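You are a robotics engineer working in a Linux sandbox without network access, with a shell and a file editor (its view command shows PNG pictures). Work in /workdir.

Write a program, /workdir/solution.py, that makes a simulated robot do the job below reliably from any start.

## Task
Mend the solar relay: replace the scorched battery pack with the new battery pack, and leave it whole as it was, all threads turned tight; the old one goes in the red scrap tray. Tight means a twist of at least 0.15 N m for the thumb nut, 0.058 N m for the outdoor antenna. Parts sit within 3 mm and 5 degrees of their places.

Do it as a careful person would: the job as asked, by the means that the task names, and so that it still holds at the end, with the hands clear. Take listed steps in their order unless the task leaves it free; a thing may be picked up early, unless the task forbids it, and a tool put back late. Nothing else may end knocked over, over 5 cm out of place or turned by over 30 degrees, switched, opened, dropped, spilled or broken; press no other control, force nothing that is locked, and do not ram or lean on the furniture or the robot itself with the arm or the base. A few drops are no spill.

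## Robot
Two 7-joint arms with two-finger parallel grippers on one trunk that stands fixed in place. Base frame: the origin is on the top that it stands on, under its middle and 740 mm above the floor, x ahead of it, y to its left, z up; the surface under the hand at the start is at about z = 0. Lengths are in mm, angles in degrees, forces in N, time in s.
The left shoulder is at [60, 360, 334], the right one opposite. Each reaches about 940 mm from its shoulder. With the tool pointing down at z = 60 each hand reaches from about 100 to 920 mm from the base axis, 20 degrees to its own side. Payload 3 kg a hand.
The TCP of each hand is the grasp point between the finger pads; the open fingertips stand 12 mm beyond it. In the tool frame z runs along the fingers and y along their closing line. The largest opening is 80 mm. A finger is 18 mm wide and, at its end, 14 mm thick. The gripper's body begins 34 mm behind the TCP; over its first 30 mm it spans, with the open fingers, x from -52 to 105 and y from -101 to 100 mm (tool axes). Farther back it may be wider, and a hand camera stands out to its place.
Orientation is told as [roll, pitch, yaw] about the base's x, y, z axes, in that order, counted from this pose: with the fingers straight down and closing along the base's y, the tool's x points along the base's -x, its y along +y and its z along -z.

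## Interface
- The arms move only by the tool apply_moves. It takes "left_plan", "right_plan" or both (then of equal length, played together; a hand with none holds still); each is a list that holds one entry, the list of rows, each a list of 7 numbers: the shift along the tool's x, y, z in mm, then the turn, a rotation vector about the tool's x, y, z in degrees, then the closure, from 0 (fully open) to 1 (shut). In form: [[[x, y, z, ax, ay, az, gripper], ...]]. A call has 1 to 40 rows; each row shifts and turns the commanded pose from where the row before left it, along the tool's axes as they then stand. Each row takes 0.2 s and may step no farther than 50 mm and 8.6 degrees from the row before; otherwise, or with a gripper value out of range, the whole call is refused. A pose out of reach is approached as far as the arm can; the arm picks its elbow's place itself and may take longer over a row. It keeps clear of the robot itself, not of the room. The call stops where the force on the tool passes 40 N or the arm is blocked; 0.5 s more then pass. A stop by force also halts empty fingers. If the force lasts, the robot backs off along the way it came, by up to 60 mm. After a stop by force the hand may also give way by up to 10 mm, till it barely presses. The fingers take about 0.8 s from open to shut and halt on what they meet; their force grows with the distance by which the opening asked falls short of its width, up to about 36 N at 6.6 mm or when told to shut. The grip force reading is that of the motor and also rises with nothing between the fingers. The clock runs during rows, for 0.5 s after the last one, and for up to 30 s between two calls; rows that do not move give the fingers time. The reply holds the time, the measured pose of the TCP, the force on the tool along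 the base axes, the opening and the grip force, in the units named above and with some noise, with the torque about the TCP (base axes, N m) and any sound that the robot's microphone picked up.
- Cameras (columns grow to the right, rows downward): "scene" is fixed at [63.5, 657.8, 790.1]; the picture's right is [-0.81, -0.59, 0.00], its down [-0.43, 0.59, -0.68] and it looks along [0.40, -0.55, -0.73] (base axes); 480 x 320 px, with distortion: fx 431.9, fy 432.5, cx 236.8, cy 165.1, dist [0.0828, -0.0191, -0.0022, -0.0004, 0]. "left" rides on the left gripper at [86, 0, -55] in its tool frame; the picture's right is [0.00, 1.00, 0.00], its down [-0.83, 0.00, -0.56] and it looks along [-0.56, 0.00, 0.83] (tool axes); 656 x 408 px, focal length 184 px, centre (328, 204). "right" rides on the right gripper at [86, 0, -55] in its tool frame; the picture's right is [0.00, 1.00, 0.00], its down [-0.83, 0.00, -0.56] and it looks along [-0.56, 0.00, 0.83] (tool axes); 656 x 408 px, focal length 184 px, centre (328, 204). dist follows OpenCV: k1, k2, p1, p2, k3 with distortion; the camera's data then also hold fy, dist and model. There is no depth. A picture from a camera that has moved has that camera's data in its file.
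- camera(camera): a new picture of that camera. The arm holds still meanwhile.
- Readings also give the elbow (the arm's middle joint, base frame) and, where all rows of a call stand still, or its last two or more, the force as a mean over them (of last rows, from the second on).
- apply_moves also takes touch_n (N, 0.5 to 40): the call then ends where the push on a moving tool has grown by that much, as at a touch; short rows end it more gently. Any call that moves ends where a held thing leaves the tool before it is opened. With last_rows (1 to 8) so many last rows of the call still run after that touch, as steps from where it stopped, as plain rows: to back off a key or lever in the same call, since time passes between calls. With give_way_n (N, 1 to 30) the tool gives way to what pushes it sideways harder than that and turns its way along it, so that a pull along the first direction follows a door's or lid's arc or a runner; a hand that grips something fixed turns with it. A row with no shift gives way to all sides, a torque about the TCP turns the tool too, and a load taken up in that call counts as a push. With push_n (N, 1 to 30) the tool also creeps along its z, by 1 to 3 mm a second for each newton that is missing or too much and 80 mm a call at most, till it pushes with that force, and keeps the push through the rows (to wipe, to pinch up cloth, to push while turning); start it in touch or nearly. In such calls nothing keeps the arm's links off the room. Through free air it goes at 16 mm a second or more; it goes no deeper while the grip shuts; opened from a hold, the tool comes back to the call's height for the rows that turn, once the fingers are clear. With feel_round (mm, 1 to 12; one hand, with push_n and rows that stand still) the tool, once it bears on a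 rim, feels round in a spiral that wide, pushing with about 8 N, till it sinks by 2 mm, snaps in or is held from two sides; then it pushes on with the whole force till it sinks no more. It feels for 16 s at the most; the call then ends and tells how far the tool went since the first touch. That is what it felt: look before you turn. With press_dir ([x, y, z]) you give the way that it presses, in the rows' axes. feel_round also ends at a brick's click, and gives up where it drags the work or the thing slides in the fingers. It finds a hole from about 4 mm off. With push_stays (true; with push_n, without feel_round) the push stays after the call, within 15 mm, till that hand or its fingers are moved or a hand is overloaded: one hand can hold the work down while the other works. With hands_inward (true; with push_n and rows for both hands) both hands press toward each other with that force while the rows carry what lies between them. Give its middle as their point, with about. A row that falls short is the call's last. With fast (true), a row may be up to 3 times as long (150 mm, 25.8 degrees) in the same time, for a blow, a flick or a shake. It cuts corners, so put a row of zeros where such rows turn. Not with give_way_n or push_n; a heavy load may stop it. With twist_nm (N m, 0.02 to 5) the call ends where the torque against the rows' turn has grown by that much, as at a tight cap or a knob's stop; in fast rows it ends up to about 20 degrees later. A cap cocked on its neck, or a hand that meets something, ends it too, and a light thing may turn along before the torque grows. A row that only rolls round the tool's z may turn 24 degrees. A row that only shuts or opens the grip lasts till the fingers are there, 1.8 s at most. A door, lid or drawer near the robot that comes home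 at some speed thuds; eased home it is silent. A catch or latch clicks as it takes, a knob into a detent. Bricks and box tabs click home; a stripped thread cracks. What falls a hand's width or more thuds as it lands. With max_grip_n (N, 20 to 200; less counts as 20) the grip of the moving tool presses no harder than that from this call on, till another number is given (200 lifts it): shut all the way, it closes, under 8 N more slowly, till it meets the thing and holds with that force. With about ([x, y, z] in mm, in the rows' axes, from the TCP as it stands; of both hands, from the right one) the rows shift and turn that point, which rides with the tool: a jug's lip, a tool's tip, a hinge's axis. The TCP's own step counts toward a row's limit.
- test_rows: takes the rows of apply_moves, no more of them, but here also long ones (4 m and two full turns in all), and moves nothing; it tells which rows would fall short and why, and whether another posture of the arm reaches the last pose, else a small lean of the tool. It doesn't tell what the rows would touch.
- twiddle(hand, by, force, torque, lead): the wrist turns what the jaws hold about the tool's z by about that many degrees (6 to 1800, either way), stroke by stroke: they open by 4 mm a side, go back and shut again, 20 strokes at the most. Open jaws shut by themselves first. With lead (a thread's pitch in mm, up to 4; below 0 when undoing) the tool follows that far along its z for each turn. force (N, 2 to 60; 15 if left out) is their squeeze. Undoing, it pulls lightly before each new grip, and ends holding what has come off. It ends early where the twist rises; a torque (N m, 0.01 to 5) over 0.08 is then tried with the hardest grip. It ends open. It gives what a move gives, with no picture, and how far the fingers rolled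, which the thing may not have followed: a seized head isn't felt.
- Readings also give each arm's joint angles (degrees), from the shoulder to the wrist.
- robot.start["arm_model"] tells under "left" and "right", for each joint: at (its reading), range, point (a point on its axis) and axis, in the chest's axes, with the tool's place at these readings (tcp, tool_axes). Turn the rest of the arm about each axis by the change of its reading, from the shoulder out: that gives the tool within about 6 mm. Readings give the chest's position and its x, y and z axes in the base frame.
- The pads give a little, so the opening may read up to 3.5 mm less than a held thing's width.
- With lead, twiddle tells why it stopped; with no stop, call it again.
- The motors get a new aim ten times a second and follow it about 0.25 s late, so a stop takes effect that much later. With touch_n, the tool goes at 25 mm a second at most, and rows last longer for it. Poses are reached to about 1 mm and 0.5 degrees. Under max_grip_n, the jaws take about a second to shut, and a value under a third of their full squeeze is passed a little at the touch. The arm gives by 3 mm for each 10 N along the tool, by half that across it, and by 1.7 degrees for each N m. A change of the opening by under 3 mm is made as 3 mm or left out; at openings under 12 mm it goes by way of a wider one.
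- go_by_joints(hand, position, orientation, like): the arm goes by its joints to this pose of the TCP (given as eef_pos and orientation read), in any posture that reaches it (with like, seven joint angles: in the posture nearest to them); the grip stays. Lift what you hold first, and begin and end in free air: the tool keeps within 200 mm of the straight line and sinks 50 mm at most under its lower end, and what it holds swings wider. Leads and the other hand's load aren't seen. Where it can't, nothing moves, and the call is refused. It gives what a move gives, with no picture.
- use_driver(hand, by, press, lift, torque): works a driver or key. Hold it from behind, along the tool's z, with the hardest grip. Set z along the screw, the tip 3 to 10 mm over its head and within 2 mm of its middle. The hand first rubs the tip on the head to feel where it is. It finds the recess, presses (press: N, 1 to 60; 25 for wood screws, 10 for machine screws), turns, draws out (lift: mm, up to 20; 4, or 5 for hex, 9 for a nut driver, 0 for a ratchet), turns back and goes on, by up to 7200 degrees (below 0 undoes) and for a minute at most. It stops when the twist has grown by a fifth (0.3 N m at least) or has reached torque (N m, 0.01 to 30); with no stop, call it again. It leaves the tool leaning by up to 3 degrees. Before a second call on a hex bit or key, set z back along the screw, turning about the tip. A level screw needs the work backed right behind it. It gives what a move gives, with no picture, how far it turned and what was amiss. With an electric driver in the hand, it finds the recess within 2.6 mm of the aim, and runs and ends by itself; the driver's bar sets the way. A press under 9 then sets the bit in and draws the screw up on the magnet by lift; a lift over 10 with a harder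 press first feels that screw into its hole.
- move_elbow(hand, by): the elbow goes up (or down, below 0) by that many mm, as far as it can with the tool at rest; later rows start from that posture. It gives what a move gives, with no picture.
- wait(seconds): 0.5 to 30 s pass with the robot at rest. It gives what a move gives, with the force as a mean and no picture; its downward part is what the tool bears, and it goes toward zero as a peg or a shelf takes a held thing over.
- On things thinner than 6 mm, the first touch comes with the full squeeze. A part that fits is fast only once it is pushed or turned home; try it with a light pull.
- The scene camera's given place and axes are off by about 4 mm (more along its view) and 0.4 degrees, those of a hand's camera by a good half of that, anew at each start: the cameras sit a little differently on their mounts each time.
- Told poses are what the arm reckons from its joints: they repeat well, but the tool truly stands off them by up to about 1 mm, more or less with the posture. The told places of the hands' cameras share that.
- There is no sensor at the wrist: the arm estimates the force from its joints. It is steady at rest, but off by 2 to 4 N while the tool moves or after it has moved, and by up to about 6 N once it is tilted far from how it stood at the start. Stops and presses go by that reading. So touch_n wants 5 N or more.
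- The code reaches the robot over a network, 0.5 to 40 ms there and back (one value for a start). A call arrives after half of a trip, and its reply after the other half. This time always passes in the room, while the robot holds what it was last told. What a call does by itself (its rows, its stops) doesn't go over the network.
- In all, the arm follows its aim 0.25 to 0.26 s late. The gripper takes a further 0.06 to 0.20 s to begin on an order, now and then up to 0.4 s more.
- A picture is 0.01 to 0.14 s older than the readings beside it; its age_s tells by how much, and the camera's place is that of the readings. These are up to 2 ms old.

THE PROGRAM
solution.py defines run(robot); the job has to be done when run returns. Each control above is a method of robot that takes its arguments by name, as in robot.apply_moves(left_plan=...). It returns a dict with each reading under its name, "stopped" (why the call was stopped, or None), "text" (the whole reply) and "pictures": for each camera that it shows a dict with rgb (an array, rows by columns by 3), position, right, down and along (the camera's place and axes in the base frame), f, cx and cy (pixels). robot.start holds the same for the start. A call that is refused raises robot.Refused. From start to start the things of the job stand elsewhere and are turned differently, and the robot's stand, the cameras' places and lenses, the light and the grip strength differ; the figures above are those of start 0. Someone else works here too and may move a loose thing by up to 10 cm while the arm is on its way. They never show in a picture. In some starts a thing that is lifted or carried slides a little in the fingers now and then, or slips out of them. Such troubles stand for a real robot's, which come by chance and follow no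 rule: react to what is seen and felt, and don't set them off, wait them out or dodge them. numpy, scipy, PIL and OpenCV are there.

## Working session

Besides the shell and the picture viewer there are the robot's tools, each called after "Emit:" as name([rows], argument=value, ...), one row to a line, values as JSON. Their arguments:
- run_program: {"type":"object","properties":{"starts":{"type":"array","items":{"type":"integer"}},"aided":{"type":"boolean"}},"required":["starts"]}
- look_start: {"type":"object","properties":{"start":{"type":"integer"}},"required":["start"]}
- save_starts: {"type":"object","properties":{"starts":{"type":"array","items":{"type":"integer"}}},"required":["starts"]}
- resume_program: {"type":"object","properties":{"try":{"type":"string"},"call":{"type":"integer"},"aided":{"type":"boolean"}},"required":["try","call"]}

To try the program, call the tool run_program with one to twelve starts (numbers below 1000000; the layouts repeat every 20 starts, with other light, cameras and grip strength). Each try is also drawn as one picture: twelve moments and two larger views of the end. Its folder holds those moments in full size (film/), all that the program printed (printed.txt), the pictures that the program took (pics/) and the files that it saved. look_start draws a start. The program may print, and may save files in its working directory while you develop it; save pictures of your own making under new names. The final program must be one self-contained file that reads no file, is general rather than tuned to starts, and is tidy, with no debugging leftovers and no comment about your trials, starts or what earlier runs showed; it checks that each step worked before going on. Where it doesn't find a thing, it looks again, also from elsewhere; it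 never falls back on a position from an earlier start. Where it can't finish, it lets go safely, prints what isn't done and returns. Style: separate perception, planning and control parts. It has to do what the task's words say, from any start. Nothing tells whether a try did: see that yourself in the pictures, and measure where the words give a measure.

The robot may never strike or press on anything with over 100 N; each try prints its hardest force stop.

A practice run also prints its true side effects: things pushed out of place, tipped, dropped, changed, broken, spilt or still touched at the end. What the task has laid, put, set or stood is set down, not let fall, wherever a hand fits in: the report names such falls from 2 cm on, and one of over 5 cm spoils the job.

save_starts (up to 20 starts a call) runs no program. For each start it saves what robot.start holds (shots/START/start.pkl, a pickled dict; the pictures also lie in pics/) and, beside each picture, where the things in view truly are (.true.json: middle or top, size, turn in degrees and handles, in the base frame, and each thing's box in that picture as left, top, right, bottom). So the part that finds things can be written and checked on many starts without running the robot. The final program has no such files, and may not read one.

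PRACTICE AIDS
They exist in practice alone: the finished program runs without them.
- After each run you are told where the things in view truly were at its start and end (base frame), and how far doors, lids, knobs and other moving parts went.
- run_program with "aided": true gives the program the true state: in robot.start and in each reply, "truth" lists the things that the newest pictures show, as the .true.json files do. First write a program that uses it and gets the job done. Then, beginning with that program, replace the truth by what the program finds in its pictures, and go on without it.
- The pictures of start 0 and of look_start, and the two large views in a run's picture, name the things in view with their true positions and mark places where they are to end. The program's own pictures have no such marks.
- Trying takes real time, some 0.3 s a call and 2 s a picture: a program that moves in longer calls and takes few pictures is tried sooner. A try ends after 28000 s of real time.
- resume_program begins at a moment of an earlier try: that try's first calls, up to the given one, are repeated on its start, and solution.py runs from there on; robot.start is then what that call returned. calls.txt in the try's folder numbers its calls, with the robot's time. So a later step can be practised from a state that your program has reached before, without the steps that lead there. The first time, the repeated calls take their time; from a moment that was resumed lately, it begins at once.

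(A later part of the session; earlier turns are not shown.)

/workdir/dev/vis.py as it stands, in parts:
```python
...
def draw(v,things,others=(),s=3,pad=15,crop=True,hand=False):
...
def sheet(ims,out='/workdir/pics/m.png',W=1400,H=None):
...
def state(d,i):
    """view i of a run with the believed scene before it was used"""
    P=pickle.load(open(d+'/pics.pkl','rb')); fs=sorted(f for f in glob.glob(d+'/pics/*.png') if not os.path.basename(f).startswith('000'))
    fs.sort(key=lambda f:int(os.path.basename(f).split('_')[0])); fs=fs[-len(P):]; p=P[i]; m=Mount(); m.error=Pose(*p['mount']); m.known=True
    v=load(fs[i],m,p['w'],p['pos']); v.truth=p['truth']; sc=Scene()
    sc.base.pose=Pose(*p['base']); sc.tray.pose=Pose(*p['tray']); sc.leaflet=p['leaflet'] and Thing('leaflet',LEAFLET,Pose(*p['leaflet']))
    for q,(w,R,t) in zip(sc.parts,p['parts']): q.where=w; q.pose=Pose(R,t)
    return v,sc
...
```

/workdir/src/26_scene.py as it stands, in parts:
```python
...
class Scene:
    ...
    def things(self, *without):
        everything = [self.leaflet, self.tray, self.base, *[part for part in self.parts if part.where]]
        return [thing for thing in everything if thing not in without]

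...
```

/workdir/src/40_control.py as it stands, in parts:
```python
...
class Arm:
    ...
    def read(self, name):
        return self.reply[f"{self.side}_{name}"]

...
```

```bash
cd /workdir; cat src/20_vision.py src/22_search.py
```

```text
# =============================================================================
# Perception
# =============================================================================

WOOD_RGB = np.array([0.61, 0.50, 0.35], np.float32)


def band(value, low, high, soft):
    """1 between low and high, fading to 0 over `soft` on either side."""
    return np.clip(np.minimum(value - low, high - value) / soft + 1, 0, 1)


def balance(rgb):
    """Remove colour cast and exposure, with the table's wood as the reference."""
    image = rgb.astype(np.float32) / 255
    hue, sat, val = cv2.split(cv2.cvtColor(image, cv2.COLOR_RGB2HSV))
    wood = (hue > 24) & (hue < 48) & (sat > 0.33) & (sat < 0.68) & (val > 0.25)
    if wood.mean() < 0.02:
        return image
    return image * (WOOD_RGB / np.median(image[wood], axis=0))


def classify(image):
    """How well each pixel fits each colour class, from 0 to 1."""
    hue, sat, val = cv2.split(cv2.cvtColor(image, cv2.COLOR_RGB2HSV))
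    warm = wrap(hue)
    chroma = sat * val
    fit = np.zeros((HAND + 1, *hue.shape), np.float32)
    fit[WOOD] = band(warm, 29, 42, 5) * band(sat, 0.33, 0.55, 0.1) * band(val, 0.33, 9, 0.12)
    fit[GREY] = fit[WHITE] = band(sat, -1, 0.17, 0.12) * band(val, 0.3, 9, 0.12)
    fit[DARK] = band(val, -1, 0.22, 0.12) * band(chroma, -1, 0.06, 0.05)
    shade = val / cv2.dilate(val, np.ones((9, 9))).clip(0.1)
    fit[HOLE] = np.maximum(band(val, -1, 0.22, 0.1), band(shade, -1, 0.5, 0.2))
    fit[BLUE] = band(hue, 210, 240, 14) * band(sat, 0.42, 9, 0.22) * band(chroma, 0.1, 9, 0.075)
    fit[NAVY] = band(hue, 205, 260, 25) * band(chroma, 0.05, 0.22, 0.04) * band(val, -1, 0.45, 0.15)
    fit[RED] = band(warm, -15, 6, 7) * band(sat, 0.42, 9, 0.17)
    fit[ORANGE] = band(warm, 14, 25, 5) * band(sat, 0.62, 9, 0.1)
    fit[BROWN] = band(warm, 14, 32, 5) * band(chroma, 0.04, 0.16, 0.04) * band(val, -1, 0.5, 0.1)
    fit[SOOT] = band(chroma, -1, 0.05, 0.04) * band(val, -1, 0.5, 0.1)
    fit[YELLOW] = band(warm, 36, 55, 8) * band(sat, 0.5, 9, 0.25)
    return fit


class View:
    """One picture of a hand camera, with the hand that blocks part of it."""

    def __init__(self, picture, mount, tcp, opening):
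        self.image = balance(picture["rgb"])
        self.fit = classify(self.image)
        axes = Rotation.from_matrix(np.column_stack([picture["right"], picture["down"], picture["along"]]))
        self.hand = Thing("hand", hand_model(opening), Pose(axes.as_matrix() @ CAMERA_IN_TOOL.R.T, tcp))
        self.told = self.hand.pose @ CAMERA_IN_TOOL
        self.focal = picture["f"]
        self.middle = np.array([picture["cx"], picture["cy"]]) - 0.5
        self.size = np.array(self.image.shape[1::-1])
        self.mount = mount

    @property
    def camera(self):
        return self.told @ self.mount.error

    def project(self, points):
        local = self.camera.inverse() @ points
        depth = np.maximum(local[..., 2:], 1.0)
        return local[..., :2] / depth * self.focal + self.middle

    def rays(self, pixels):
        return unit(np.c_[(pixels - self.middle) / self.focal, np.ones(len(pixels))] @ self.camera.R.T)

    def contains(self, pixels, margin=0):
        return ((pixels >= margin) & (pixels <= self.size - 1 - margin)).all(-1)

    def fit_at(self, colours, pixels):
        index = np.clip(np.rint(pixels), 0, self.size - 1).astype(int)
        return self.fit[colours, index[..., 1], index[..., 0]]

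    def cast(self, pixels, things):
        """What should show at these pixels: distance, colour class and index of the thing."""
        origin, rays = self.camera.t, self.rays(pixels)
        distance, colour, owner = np.full(len(rays), np.inf), np.full(len(rays), WOOD), np.full(len(rays), -1)
        for index, thing in enumerate([*things, self.hand]):
            start, local = thing.pose.inverse() @ origin, rays @ thing.pose.R
            for solid in thing.model.solids:
                to_centre = solid.centre - start
                near = np.flatnonzero(to_centre @ to_centre - (local @ to_centre) ** 2 < solid.radius ** 2)
                if not len(near):
                    continue
                reach, face = solid.hit(start, local[near])
                first = reach < distance[near]
                seen = near[first]
                distance[seen], owner[seen] = reach[first], index
                colour[seen] = solid.colour_at(start + local[seen] * reach[first, None], face[first] == 1)
        return distance, colour, owner


class Mount:
    """How a camera truly sits, relative to the place that is told for it."""

    def __init__(self):
        self.error, self.known = Pose(), False

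    def vector(self):
        return np.r_[self.error.t, Rotation.from_matrix(self.error.R).as_rotvec(degrees=True)]


def outline(view, things, others):
    """Points where `things` should show a change of colour, with their direction in the picture."""
    parts = []
    for thing in things:
        model = thing.model
        towards = thing.pose.inverse() @ view.camera.t - model.points
        rim = (towards * model.left).sum(1) * (towards * model.right).sum(1) < 0
        parts.append(np.c_[thing.pose @ model.points[rim], model.tangents[rim] @ thing.pose.R.T])
    points, tangents = np.hsplit(np.vstack(parts), 2)
    pixels = view.project(points)
    along = unit(view.project(points + 0.1 * tangents) - pixels)
    normals = np.c_[along[:, 1], -along[:, 0]]
    keep = view.contains(pixels, 4)
    points, pixels, normals = points[keep], pixels[keep], normals[keep]
    sides = np.vstack([pixels - 0.6 * normals, pixels + 0.6 * normals])
    distance, colour, _ = [a.reshape(2, -1) for a in view.cast(sides, [*things, *others])]
    own = np.linalg.norm(points - view.camera.t, axis=1)
    keep = (distance.min(0) > own * 0.975 - 1) & (colour[0] != colour[1]) & (colour.max(0) != HAND)
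    return points[keep], pixels[keep], normals[keep], colour[:, keep]


def trace(view, pixels, normals, colours, reach):
    """Find each expected change of colour along its normal: offset in pixels and confidence."""
    steps = np.arange(-reach - 2.5, reach + 2.75, 0.5)
    line = (pixels[:, None] + steps[:, None] * normals[:, None]).astype(np.float32)
    aside = 0.8 * np.c_[-normals[:, 1], normals[:, 0]].astype(np.float32)[:, None]
    profile = sum(cv2.remap(view.image, line + k * aside, None, cv2.INTER_LINEAR, borderMode=cv2.BORDER_REPLICATE)
                  for k in (-1, 0, 1)) / 3
    change = profile[:, 6:-4] - profile[:, 4:-6]
    grey = change.mean(2, keepdims=True)
    strength = np.sqrt((grey ** 2).sum(2) + 3 * ((change - grey) ** 2).sum(2))
    lead = view.fit_at(colours[0][:, None], line) - view.fit_at(colours[1][:, None], line)
    right_way = np.clip(lead[:, 2:-8] - lead[:, 8:-2], 0, 1)
    for alike in ((BROWN, WOOD), (WHITE, GREY)):
        right_way[np.isin(colours, alike).all(0)] = 1
    offsets = steps[5:-5]
    peak = np.zeros(strength.shape, bool)
    peak[:, 1:-1] = (strength[:, 1:-1] >= strength[:, :-2]) & (strength[:, 1:-1] > strength[:, 2:])
    merit = peak * right_way * np.minimum(strength / 0.08, 1) * strength ** 0.25
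    best = np.clip((merit * np.exp(-0.5 * (offsets / reach) ** 2)).argmax(1), 1, len(offsets) - 2)
    row = np.arange(len(best))
    before, here, after = (strength[row, best + k] for k in (-1, 0, 1))
    shift = np.clip(0.5 * (before - after) / np.minimum(before - 2 * here + after, -1e-6), -0.5, 0.5)
    confidence = (peak * right_way * np.minimum(strength / 0.08, 1))[row, best]
    return offsets[best] + 0.5 * shift, confidence


def sensitivity(view, points, normals, pivot):
    """Pixels along the normals per mm and degree of the thing (base axes) and of the mount."""
    camera = view.camera
    local = camera.inverse() @ points
    slope = np.c_[normals, -(normals * local[:, :2]).sum(1) / local[:, 2]] * (view.focal / local[:, 2:])
    world = slope @ camera.R.T
    return np.c_[world, np.radians(np.cross(points - pivot, world)), -slope, -np.radians(np.cross(local, slope))]


class Fit:
    """The outcome of fitting: the move that lays the things on the pictures, and how well.

    edges, area: the shares of the outline and of the colours that match. evidence: below 1 if little is in view.
    """

    def __init__(self, things, move, edges, area, evidence):
        self.move, self.edges, self.area = move, edges, area
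        self.count = round(100 * evidence)  # DEV
        self.things = [thing.at(move @ thing.pose) for thing in things]
        self.pose = self.things[0].pose
        self.quality = edges * area * min(1.0, evidence)


RESTING = (30, 30, 0.02, 0.02, 0.02, 30)
STILL = (3, 3, 0.02, 0.02, 0.02, 6)
SEATED = (1.5, 1.5, 1, 1.5, 1.5, 5)
LIFTED = (3, 3, 3, 2, 2, 6)
FREE = (30, 30, 10, 8, 8, 30)
IN_HAND = (4, 0.6, 4, 1, 4, 1.5)
ROUND_IN_HAND = (0.25, 0.25, 3, 0.2, 0.3, 0.02)
MOUNT_SPREAD = np.array([2.5, 2.5, 3.5, 0.2, 0.2, 0.2])


def fit_pose(things, views, others=(), spread=RESTING, axes=None, reaches=(7, 4, 2.5, 2), calibrate=False):
    """Move `things` as one body till their outlines lie on the pictures' edges.

    spread: how far the body may be from its pose along and about `axes` (base axes if None).
    calibrate: fit the camera's mount too, which takes views from several sides.
    """
    axes = np.eye(3) if axes is None else axes
    frame = np.kron(np.eye(2), axes)
    firm = np.r_[1 / np.square(spread), 1 / MOUNT_SPREAD ** 2 if calibrate else np.full(6, 1e12)]
    pivot, state, move = things[0].centre, np.zeros(12), Pose()
    mount = views[0].mount
    if calibrate:
        state[6:] = mount.vector()
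    edges = evidence = 0
    for reach in reaches:
        rows, offsets, trust = [], [], []
        for view in views:
            points, pixels, normals, colours = outline(view, [t.at(move @ t.pose) for t in things], others)
            if len(points):
                offset, confidence = trace(view, pixels, normals, colours, reach)
                rows.append(sensitivity(view, points, normals, move @ pivot))
                offsets.append(offset)
                trust.append(confidence)
        if not rows:
            return Fit(things, move, 0, 0, 0)
        evidence = sum(min(1, len(offset) / 12) for offset in offsets) / min(2, len(views))
        rows, offsets, trust = np.vstack(rows), np.concatenate(offsets), np.concatenate(trust)
        rows[:, :6] = rows[:, :6] @ frame
        noise = 0.3 * math.sqrt(max(1.0, len(offsets) / (30 * len(views))))
        step = np.zeros(12)
        for scale in np.geomspace(reach, max(0.5, reach / 5), 6):
            weight = trust / (1 + ((offsets - rows @ step) / scale) ** 2) ** 2 / noise ** 2
            step = np.linalg.solve(rows.T * weight @ rows + np.diag(firm), rows.T @ (weight * offsets) - firm * state)
        state += step
        R = turn(axes @ state[3:6])
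        move = Pose(R, pivot + axes @ state[:3] - R @ pivot)
        if calibrate:
            mount.error = Pose(turn(state[9:]), state[6:9])
        edges = np.mean((np.abs(offsets - rows @ step) < 0.9) & (trust > 0.25))
    return Fit(things, move, edges, agreement([t.at(move @ t.pose) for t in things], views, others), evidence)


def fit_mount(things, views, others):
    return fit_pose(things, views, others, reaches=(9, 7, 5, 4, 3, 2, 2), calibrate=True)


def agreement(things, views, others=()):
    """How well the pictures show the colours that `things` should have, from 0 to 1."""
    total, count = np.zeros(HAND + 1), np.zeros(HAND + 1)
    corners = np.vstack([t.pose @ t.model.corners for t in things])
    for view in views:
        frame = np.clip(view.project(corners), 0, view.size - 1)
        low, high = frame.min(0), frame.max(0)
        step = max(1.0, math.sqrt(np.prod(high - low) / 2500))
        pixels = np.mgrid[low[0]:high[0]:step, low[1]:high[1]:step].reshape(2, -1).T
        _, colour, owner = view.cast(pixels, [*things, *others])
        mine = (owner >= 0) & (owner < len(things)) & (colour < ANY)
        np.add.at(total, colour[mine], view.fit_at(colour[mine], pixels[mine]))
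        np.add.at(count, colour[mine], 1)
    weight = np.sqrt(count)
    return float((total / np.maximum(count, 1)) @ weight / weight.sum()) if count.any() else 0.0


CAMERA_IN_TOOL = Pose(turn([0, -34.23, 0]) @ turn([0, 0, 90]), (85.7, 0, -54.2))


def hand_model(opening):
    """What the gripper hides from its own camera, a little oversize, in the tool frame."""
    solids = [box(HAND, 58, 220, -90, -32, traced=False)]
    for side in (1, -1):
        def cut(z, inner, outer):
            return rect(21, outer - inner, z, 0, side * (opening / 2 + (inner + outer) / 2))
        solids += [Solid(HAND, cut(-10, -1.5, 20), cut(13.5, -1.5, 16), traced=False),
                   Solid(HAND, cut(-26, 14, 38), cut(-8, 2, 20), traced=False),
                   Solid(HAND, cut(-36, 8, 42), cut(-22, 8, 36), traced=False)]
    return Model(solids)


def resting(model, R):
    """The pose in which a model, turned by R, lies on the table with its middle over the origin."""
    corners = model.corners @ R.T
    middle = R @ model.centre
    return Pose(R, (-middle[0], -middle[1], -corners[:, 2].min()))


def probes(things):
    """Sample points for a quick test of a pose: places, normals, colour classes and weights.

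    Points with a negative weight lie just outside the outline, where the main colour has to end.
    """
    random = np.random.default_rng(0)
    points, normals, colours = [], [], []
    solids = [(thing.pose, solid) for thing in things for solid in thing.model.solids]
    areas = [[np.linalg.norm(np.cross(f, np.roll(f, -1, 0)).sum(0)) for f in s.faces] for _, s in solids]
    density = 1500 / sum(map(sum, areas))
    for (pose, solid), sizes in zip(solids, areas):
        for index, (face, normal) in enumerate(zip(solid.faces, solid.normals @ pose.R.T)):
            if normal[2] > -0.3:
                n = random.poisson(sizes[index] * density * (0.4 + max(0, normal[2])))
                local = random.dirichlet(np.full(len(face), 1.5 / len(face)), n) @ face
                local += 0.1 * (face.mean(0) - local)
                points.append(pose @ local)
                normals.append(np.tile(normal, (n, 1)))
                colours.append(solid.colour_at(local, np.full(n, index == 1)))
    points, normals, colours = np.vstack(points), np.vstack(normals), np.concatenate(colours)
    bare = colours < ANY
    for pose, solid in solids:
        bare &= ((pose.inverse() @ (points + 2 * normals)) @ solid.normals.T > solid.offsets).any(1)
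    chosen, weights = [], []
    for colour in np.unique(colours[bare]):
        own = random.permutation(np.flatnonzero(bare & (colours == colour)))
        chosen += list(own[:24])
        weights += [len(own) ** 0.3 / len(own[:24])] * len(own[:24])
    body = things[0].pose @ things[0].model.corners
    angles = np.arange(12) * np.pi / 6
    outward = np.c_[np.cos(angles), np.sin(angles), np.zeros(12)]
    planes = ConvexHull(body[:, :2]).equations
    slope = outward[:, :2] @ planes[:, :2].T
    reach = np.where(slope > 1e-6, -planes[:, 2] / np.maximum(slope, 1e-6), np.inf).min(1)
    foot = outward * (reach + 4 + 0.06 * things[0].model.radius)[:, None]
    return (np.vstack([points[chosen], foot, foot + (0, 0, body[:, 2].max())]),
            np.vstack([normals[chosen], outward, -outward]),
            np.r_[colours[chosen], np.full(24, things[0].model.colour)], np.r_[weights, np.full(24, -1.0)])


def usable_pixels(view, others, colour):
    """Mask of the pixels that show neither the hand nor a known thing that could be mistaken."""
    columns, rows = view.size // 4
    pixels = np.mgrid[:rows, :columns][::-1].reshape(2, -1).T * 4 + 1.5
    _, colours, owner = view.cast(pixels, others)

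    def enlarged(mask):
        mask = cv2.dilate(mask.reshape(rows, columns).astype(np.uint8), np.ones((2, 2), np.uint8))
        return cv2.resize(mask, tuple(int(n) for n in view.size), interpolation=cv2.INTER_NEAREST) > 0

    printed = [i for i, thing in enumerate(others) if thing.model is LEAFLET]
    hidden = enlarged((colours == HAND) | (colours == colour) | np.isin(owner, printed))
    if colour == WHITE:
        bright = (view.image.max(2) * 200).clip(0, 255).astype(np.uint8)
        hidden |= enlarged(colours == GREY) & (cv2.absdiff(bright, cv2.medianBlur(bright, 41)) < 20)
    return ~hidden


def look_up(view, layer, points):
    """Values of a per-pixel layer where these points show; 0 outside the picture."""
    pixels = view.project(points)
    index = np.clip(np.rint(pixels), 0, view.size - 1).astype(int)
    return layer[index[..., 1], index[..., 0]] * view.contains(pixels)


def quick_scores(probe, places, yaw, views, masks):
    """How well the sample points match the pictures at each place, for one yaw."""
    points, normals, colours, weights = probe
    R = turn([0, 0, yaw]).T
    points, normals = (places[:, None] + points @ R).astype(np.float32), normals @ R
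    total, seen = np.zeros(len(places)), np.zeros(len(places))
    for view, mask in zip(views, masks):
        facing = ((view.camera.t - points) * normals).sum(-1) > 0
        valid = facing & look_up(view, mask, points)
        match = view.fit_at(colours, view.project(points)) * valid
        inner, outer = np.maximum(weights, 0), np.maximum(-weights, 0)
        share = (valid @ inner) / np.maximum(facing @ inner, 1e-6)
        score = match @ inner / np.maximum(valid @ inner, 1e-6) - 0.6 * (match @ outer) / np.maximum(valid @ outer, 1)
        total += score * share ** 2
        seen += share ** 2
    return total / (seen + 0.3)


def square(middle, span, step):
    """Places on the table round a middle."""
    grid = np.mgrid[-span:span:step, -span:span:step].reshape(2, -1).T + middle[:2]
    return np.c_[grid, np.zeros(len(grid))]


def search(things, views, others, middle, span, ways=None, lift=None, spread=RESTING, tries=5):
    """Look for `things`, one rigid body, up to `span` from a place. Returns the fits, the best first.

    ways: poses in which it may lie, if not as now. lift: raises places on the table to where it may rest.
    """
    model = things[0].model
    step = max(3.5, model.radius / 10)
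    grid = lift(square(middle, span, step)) if lift else square(middle, span, step)
    masks = [usable_pixels(view, others, model.colour) for view in views]
    blurred = [cv2.blur(view.fit[model.colour] * mask, (5, 5)) for view, mask in zip(views, masks)]
    guesses = []
    for lying in ways or [Pose.flat(0, 0, things[0].pose.t[2])]:
        body = [t.at(lying @ things[0].pose.inverse() @ t.pose) for t in things]
        probe = probes(body)
        main = probe[0][(probe[2] == model.colour) & (probe[3] > 0)]
        spots = grid[:, None] + (main[:8] - main.mean(0)) * 0.3 + main.mean(0)
        hits = sum(look_up(view, layer, spots).mean(1) for view, layer in zip(views, blurred))
        share = hits / (0.3 + sum(look_up(view, mask, spots).mean(1) for view, mask in zip(views, masks)))
        yaws = np.arange(0, max(1, model.period if abs(lying.R[2, 2]) > 0.99 else 360), 10)
        likely = np.argsort(-share)[:45000 // len(yaws)]
        places = grid[likely[share[likely] > 0.12]]
        if not len(places):
            continue
        scores = np.array([quick_scores(probe, places, yaw, views, masks) for yaw in yaws])
        for rank in range(tries):
            i, j = np.unravel_index(scores.argmax(), scores.shape)
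            close = places[j] + np.mgrid[-2:3, -2:3, :1].reshape(3, -1).T * step / 3
            fine = {yaw: quick_scores(probe, close, yaw, views, masks) for yaw in yaws[i] + np.arange(-6, 7, 3)}
            yaw = max(fine, key=lambda y: fine[y].max())
            place = Pose.flat(*close[fine[yaw].argmax()], yaw)
            guesses.append((fine[yaw].max() * (1 if rank else 1.2), [t.at(place @ t.pose) for t in body]))
            near = np.linalg.norm(places - places[j], axis=1) < 0.6 * model.radius
            scores[np.ix_(np.abs(wrap(yaws - yaws[i], 10 * len(yaws))) < 45, near)] = -1
    guesses.sort(key=lambda guess: -guess[0])
    fits = [fit_pose(body, views, others, spread, reaches=(6, 4, 3, 2))
            for score, body in guesses[:tries + 3 * len(ways or ())] if score > 0.45 * guesses[0][0] > 0]
    return sorted(fits, key=lambda fit: -fit.quality)
```

```bash
cd /workdir; cat > /tmp/a.py <<'E'
exec(open('/workdir/dev/vis.py').read())
d='runs/047_start1111'
ims=[]
for i in (73,74,75,76,78):
    v,sc=state(d,i); c=sc.parts[3]
    print(i,c.where,c.pose.t,c.pose.yaw)
    ims.append(draw(v,[c],sc.things(c),s=1,crop=False))
sheet(ims,W=1400)
E
python3 /tmp/a.py; awk '/^===== 4 /,/^===== 5 /' runs/047_start1111/log.txt | grep -v gap | cut -c1-160
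```

```text
73 table [172.7 -11.4   0. ] -79.87091948446252
74 table [161.3 -63.4   0. ] -79.54634426804981
75 table [161.5 -63.3   0. ] -79.57361022243438
76 table [165.3 -83.9   0. ] 100.38589021539272
78 hand [348.2  88.2  87.4] -98.09965093290903
===== 4 cover table call 166 t 279
  plan pick relay True [349.4, 89.3, 81.0, 171.3, -0.0, 0.0] 0 13.9
#167 test 
#168 ap r 281.9 349.9 89.6 126.0 | 0.1 0.1 171.4 F 0.6 0.8 -0.1 T 0.09 w 32.5 J 50 -91
#169 pic 26
   follow cover q 0.85 e 0.87 n 100 moved [-1.1, -0.3, -0.0] 0.5 tilt 0.0
#170 ap r 282.9 349.0 89.2 126.0 | 0.1 0.1 171.9 F 0.2 0.4 0.5 T 0.11 w 32.5 J 50 -91
#171 ap r 285.3 348.2 88.7 81.1 | 0.1 0.1 171.9 F 0.6 -1.4 -0.9 T 0.19 w 32.5 J 44 -87 touch=7
#172 pic 27
   follow cover q 0.76 e 0.81 n 100 moved [-0.2, -0.1, -0.0] -0.0 tilt 0.0
#173 ap r 286.5 348.4 88.7 81.2 | 0.1 0.1 171.9 F 0.68 -1.52 -0.65 T 0.16 w 13.6 J 44 -87
#174 ap r 288.6 347.9 89.0 158.5 | 0.1 0.1 171.9 F 1.3 -0.3 -2.5 T 0.16 w 13.6 J 55 -95
  plan put table [172.0, -12.0, 71.0, 190.0, -0.0, 0.0] 0.0
#175 test 
#176 ap r 291.6 172.7 -12.7 96.7 | 0.3 -0.2 -169.8 F 1.1 -0.8 -1.6 T -0.03 w 13.6 J 76 -103
#177 pic 28
   held cover q 0.88 e 0.93 n 100 moved [-0.1, 0.1, -0.2] -0.2 tilt 0.2
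   in hand [-0.1, -0.0, 71.2] [-89.7, -0.1, -0.0]
#178 ap r 292.6 172.1 -11.8 96.6 | 0.3 -0.1 -169.8 F 0.7 -0.5 -2.0 T 0.03 w 13.6 J 75 -103
#179 ap r 295.2 172.5 -11.3 71.1 | 0.1 -0.1 -169.8 F 0.3 0.0 -1.7 T 0.11 w 13.6 J 51 -90 touch=5 stopped in row 11 (right hand): TOUCH
   touch True -0.09
#180 ap r 296.2 172.5 -11.4 71.2 | 0.2 -0.1 -169.8 F 0.26 -0.49 -0.68 T 0.08 w 21.7 J 51 -90
#181 ap r 297.6 172.5 -11.4 116.4 | 0.2 -0.1 -169.8 F 0.6 -0.1 -0.4 T 0.08 w 21.7 J 98 -96
#182 pic 29
   follow cover q 0.81 e 0.9 n 100 moved [0.7, 0.6, -0.0] 0.1 tilt 0.0
  settled table [172.7, -11.4, 0.0] 0.0
===== 5 board table call 182 t 298
```

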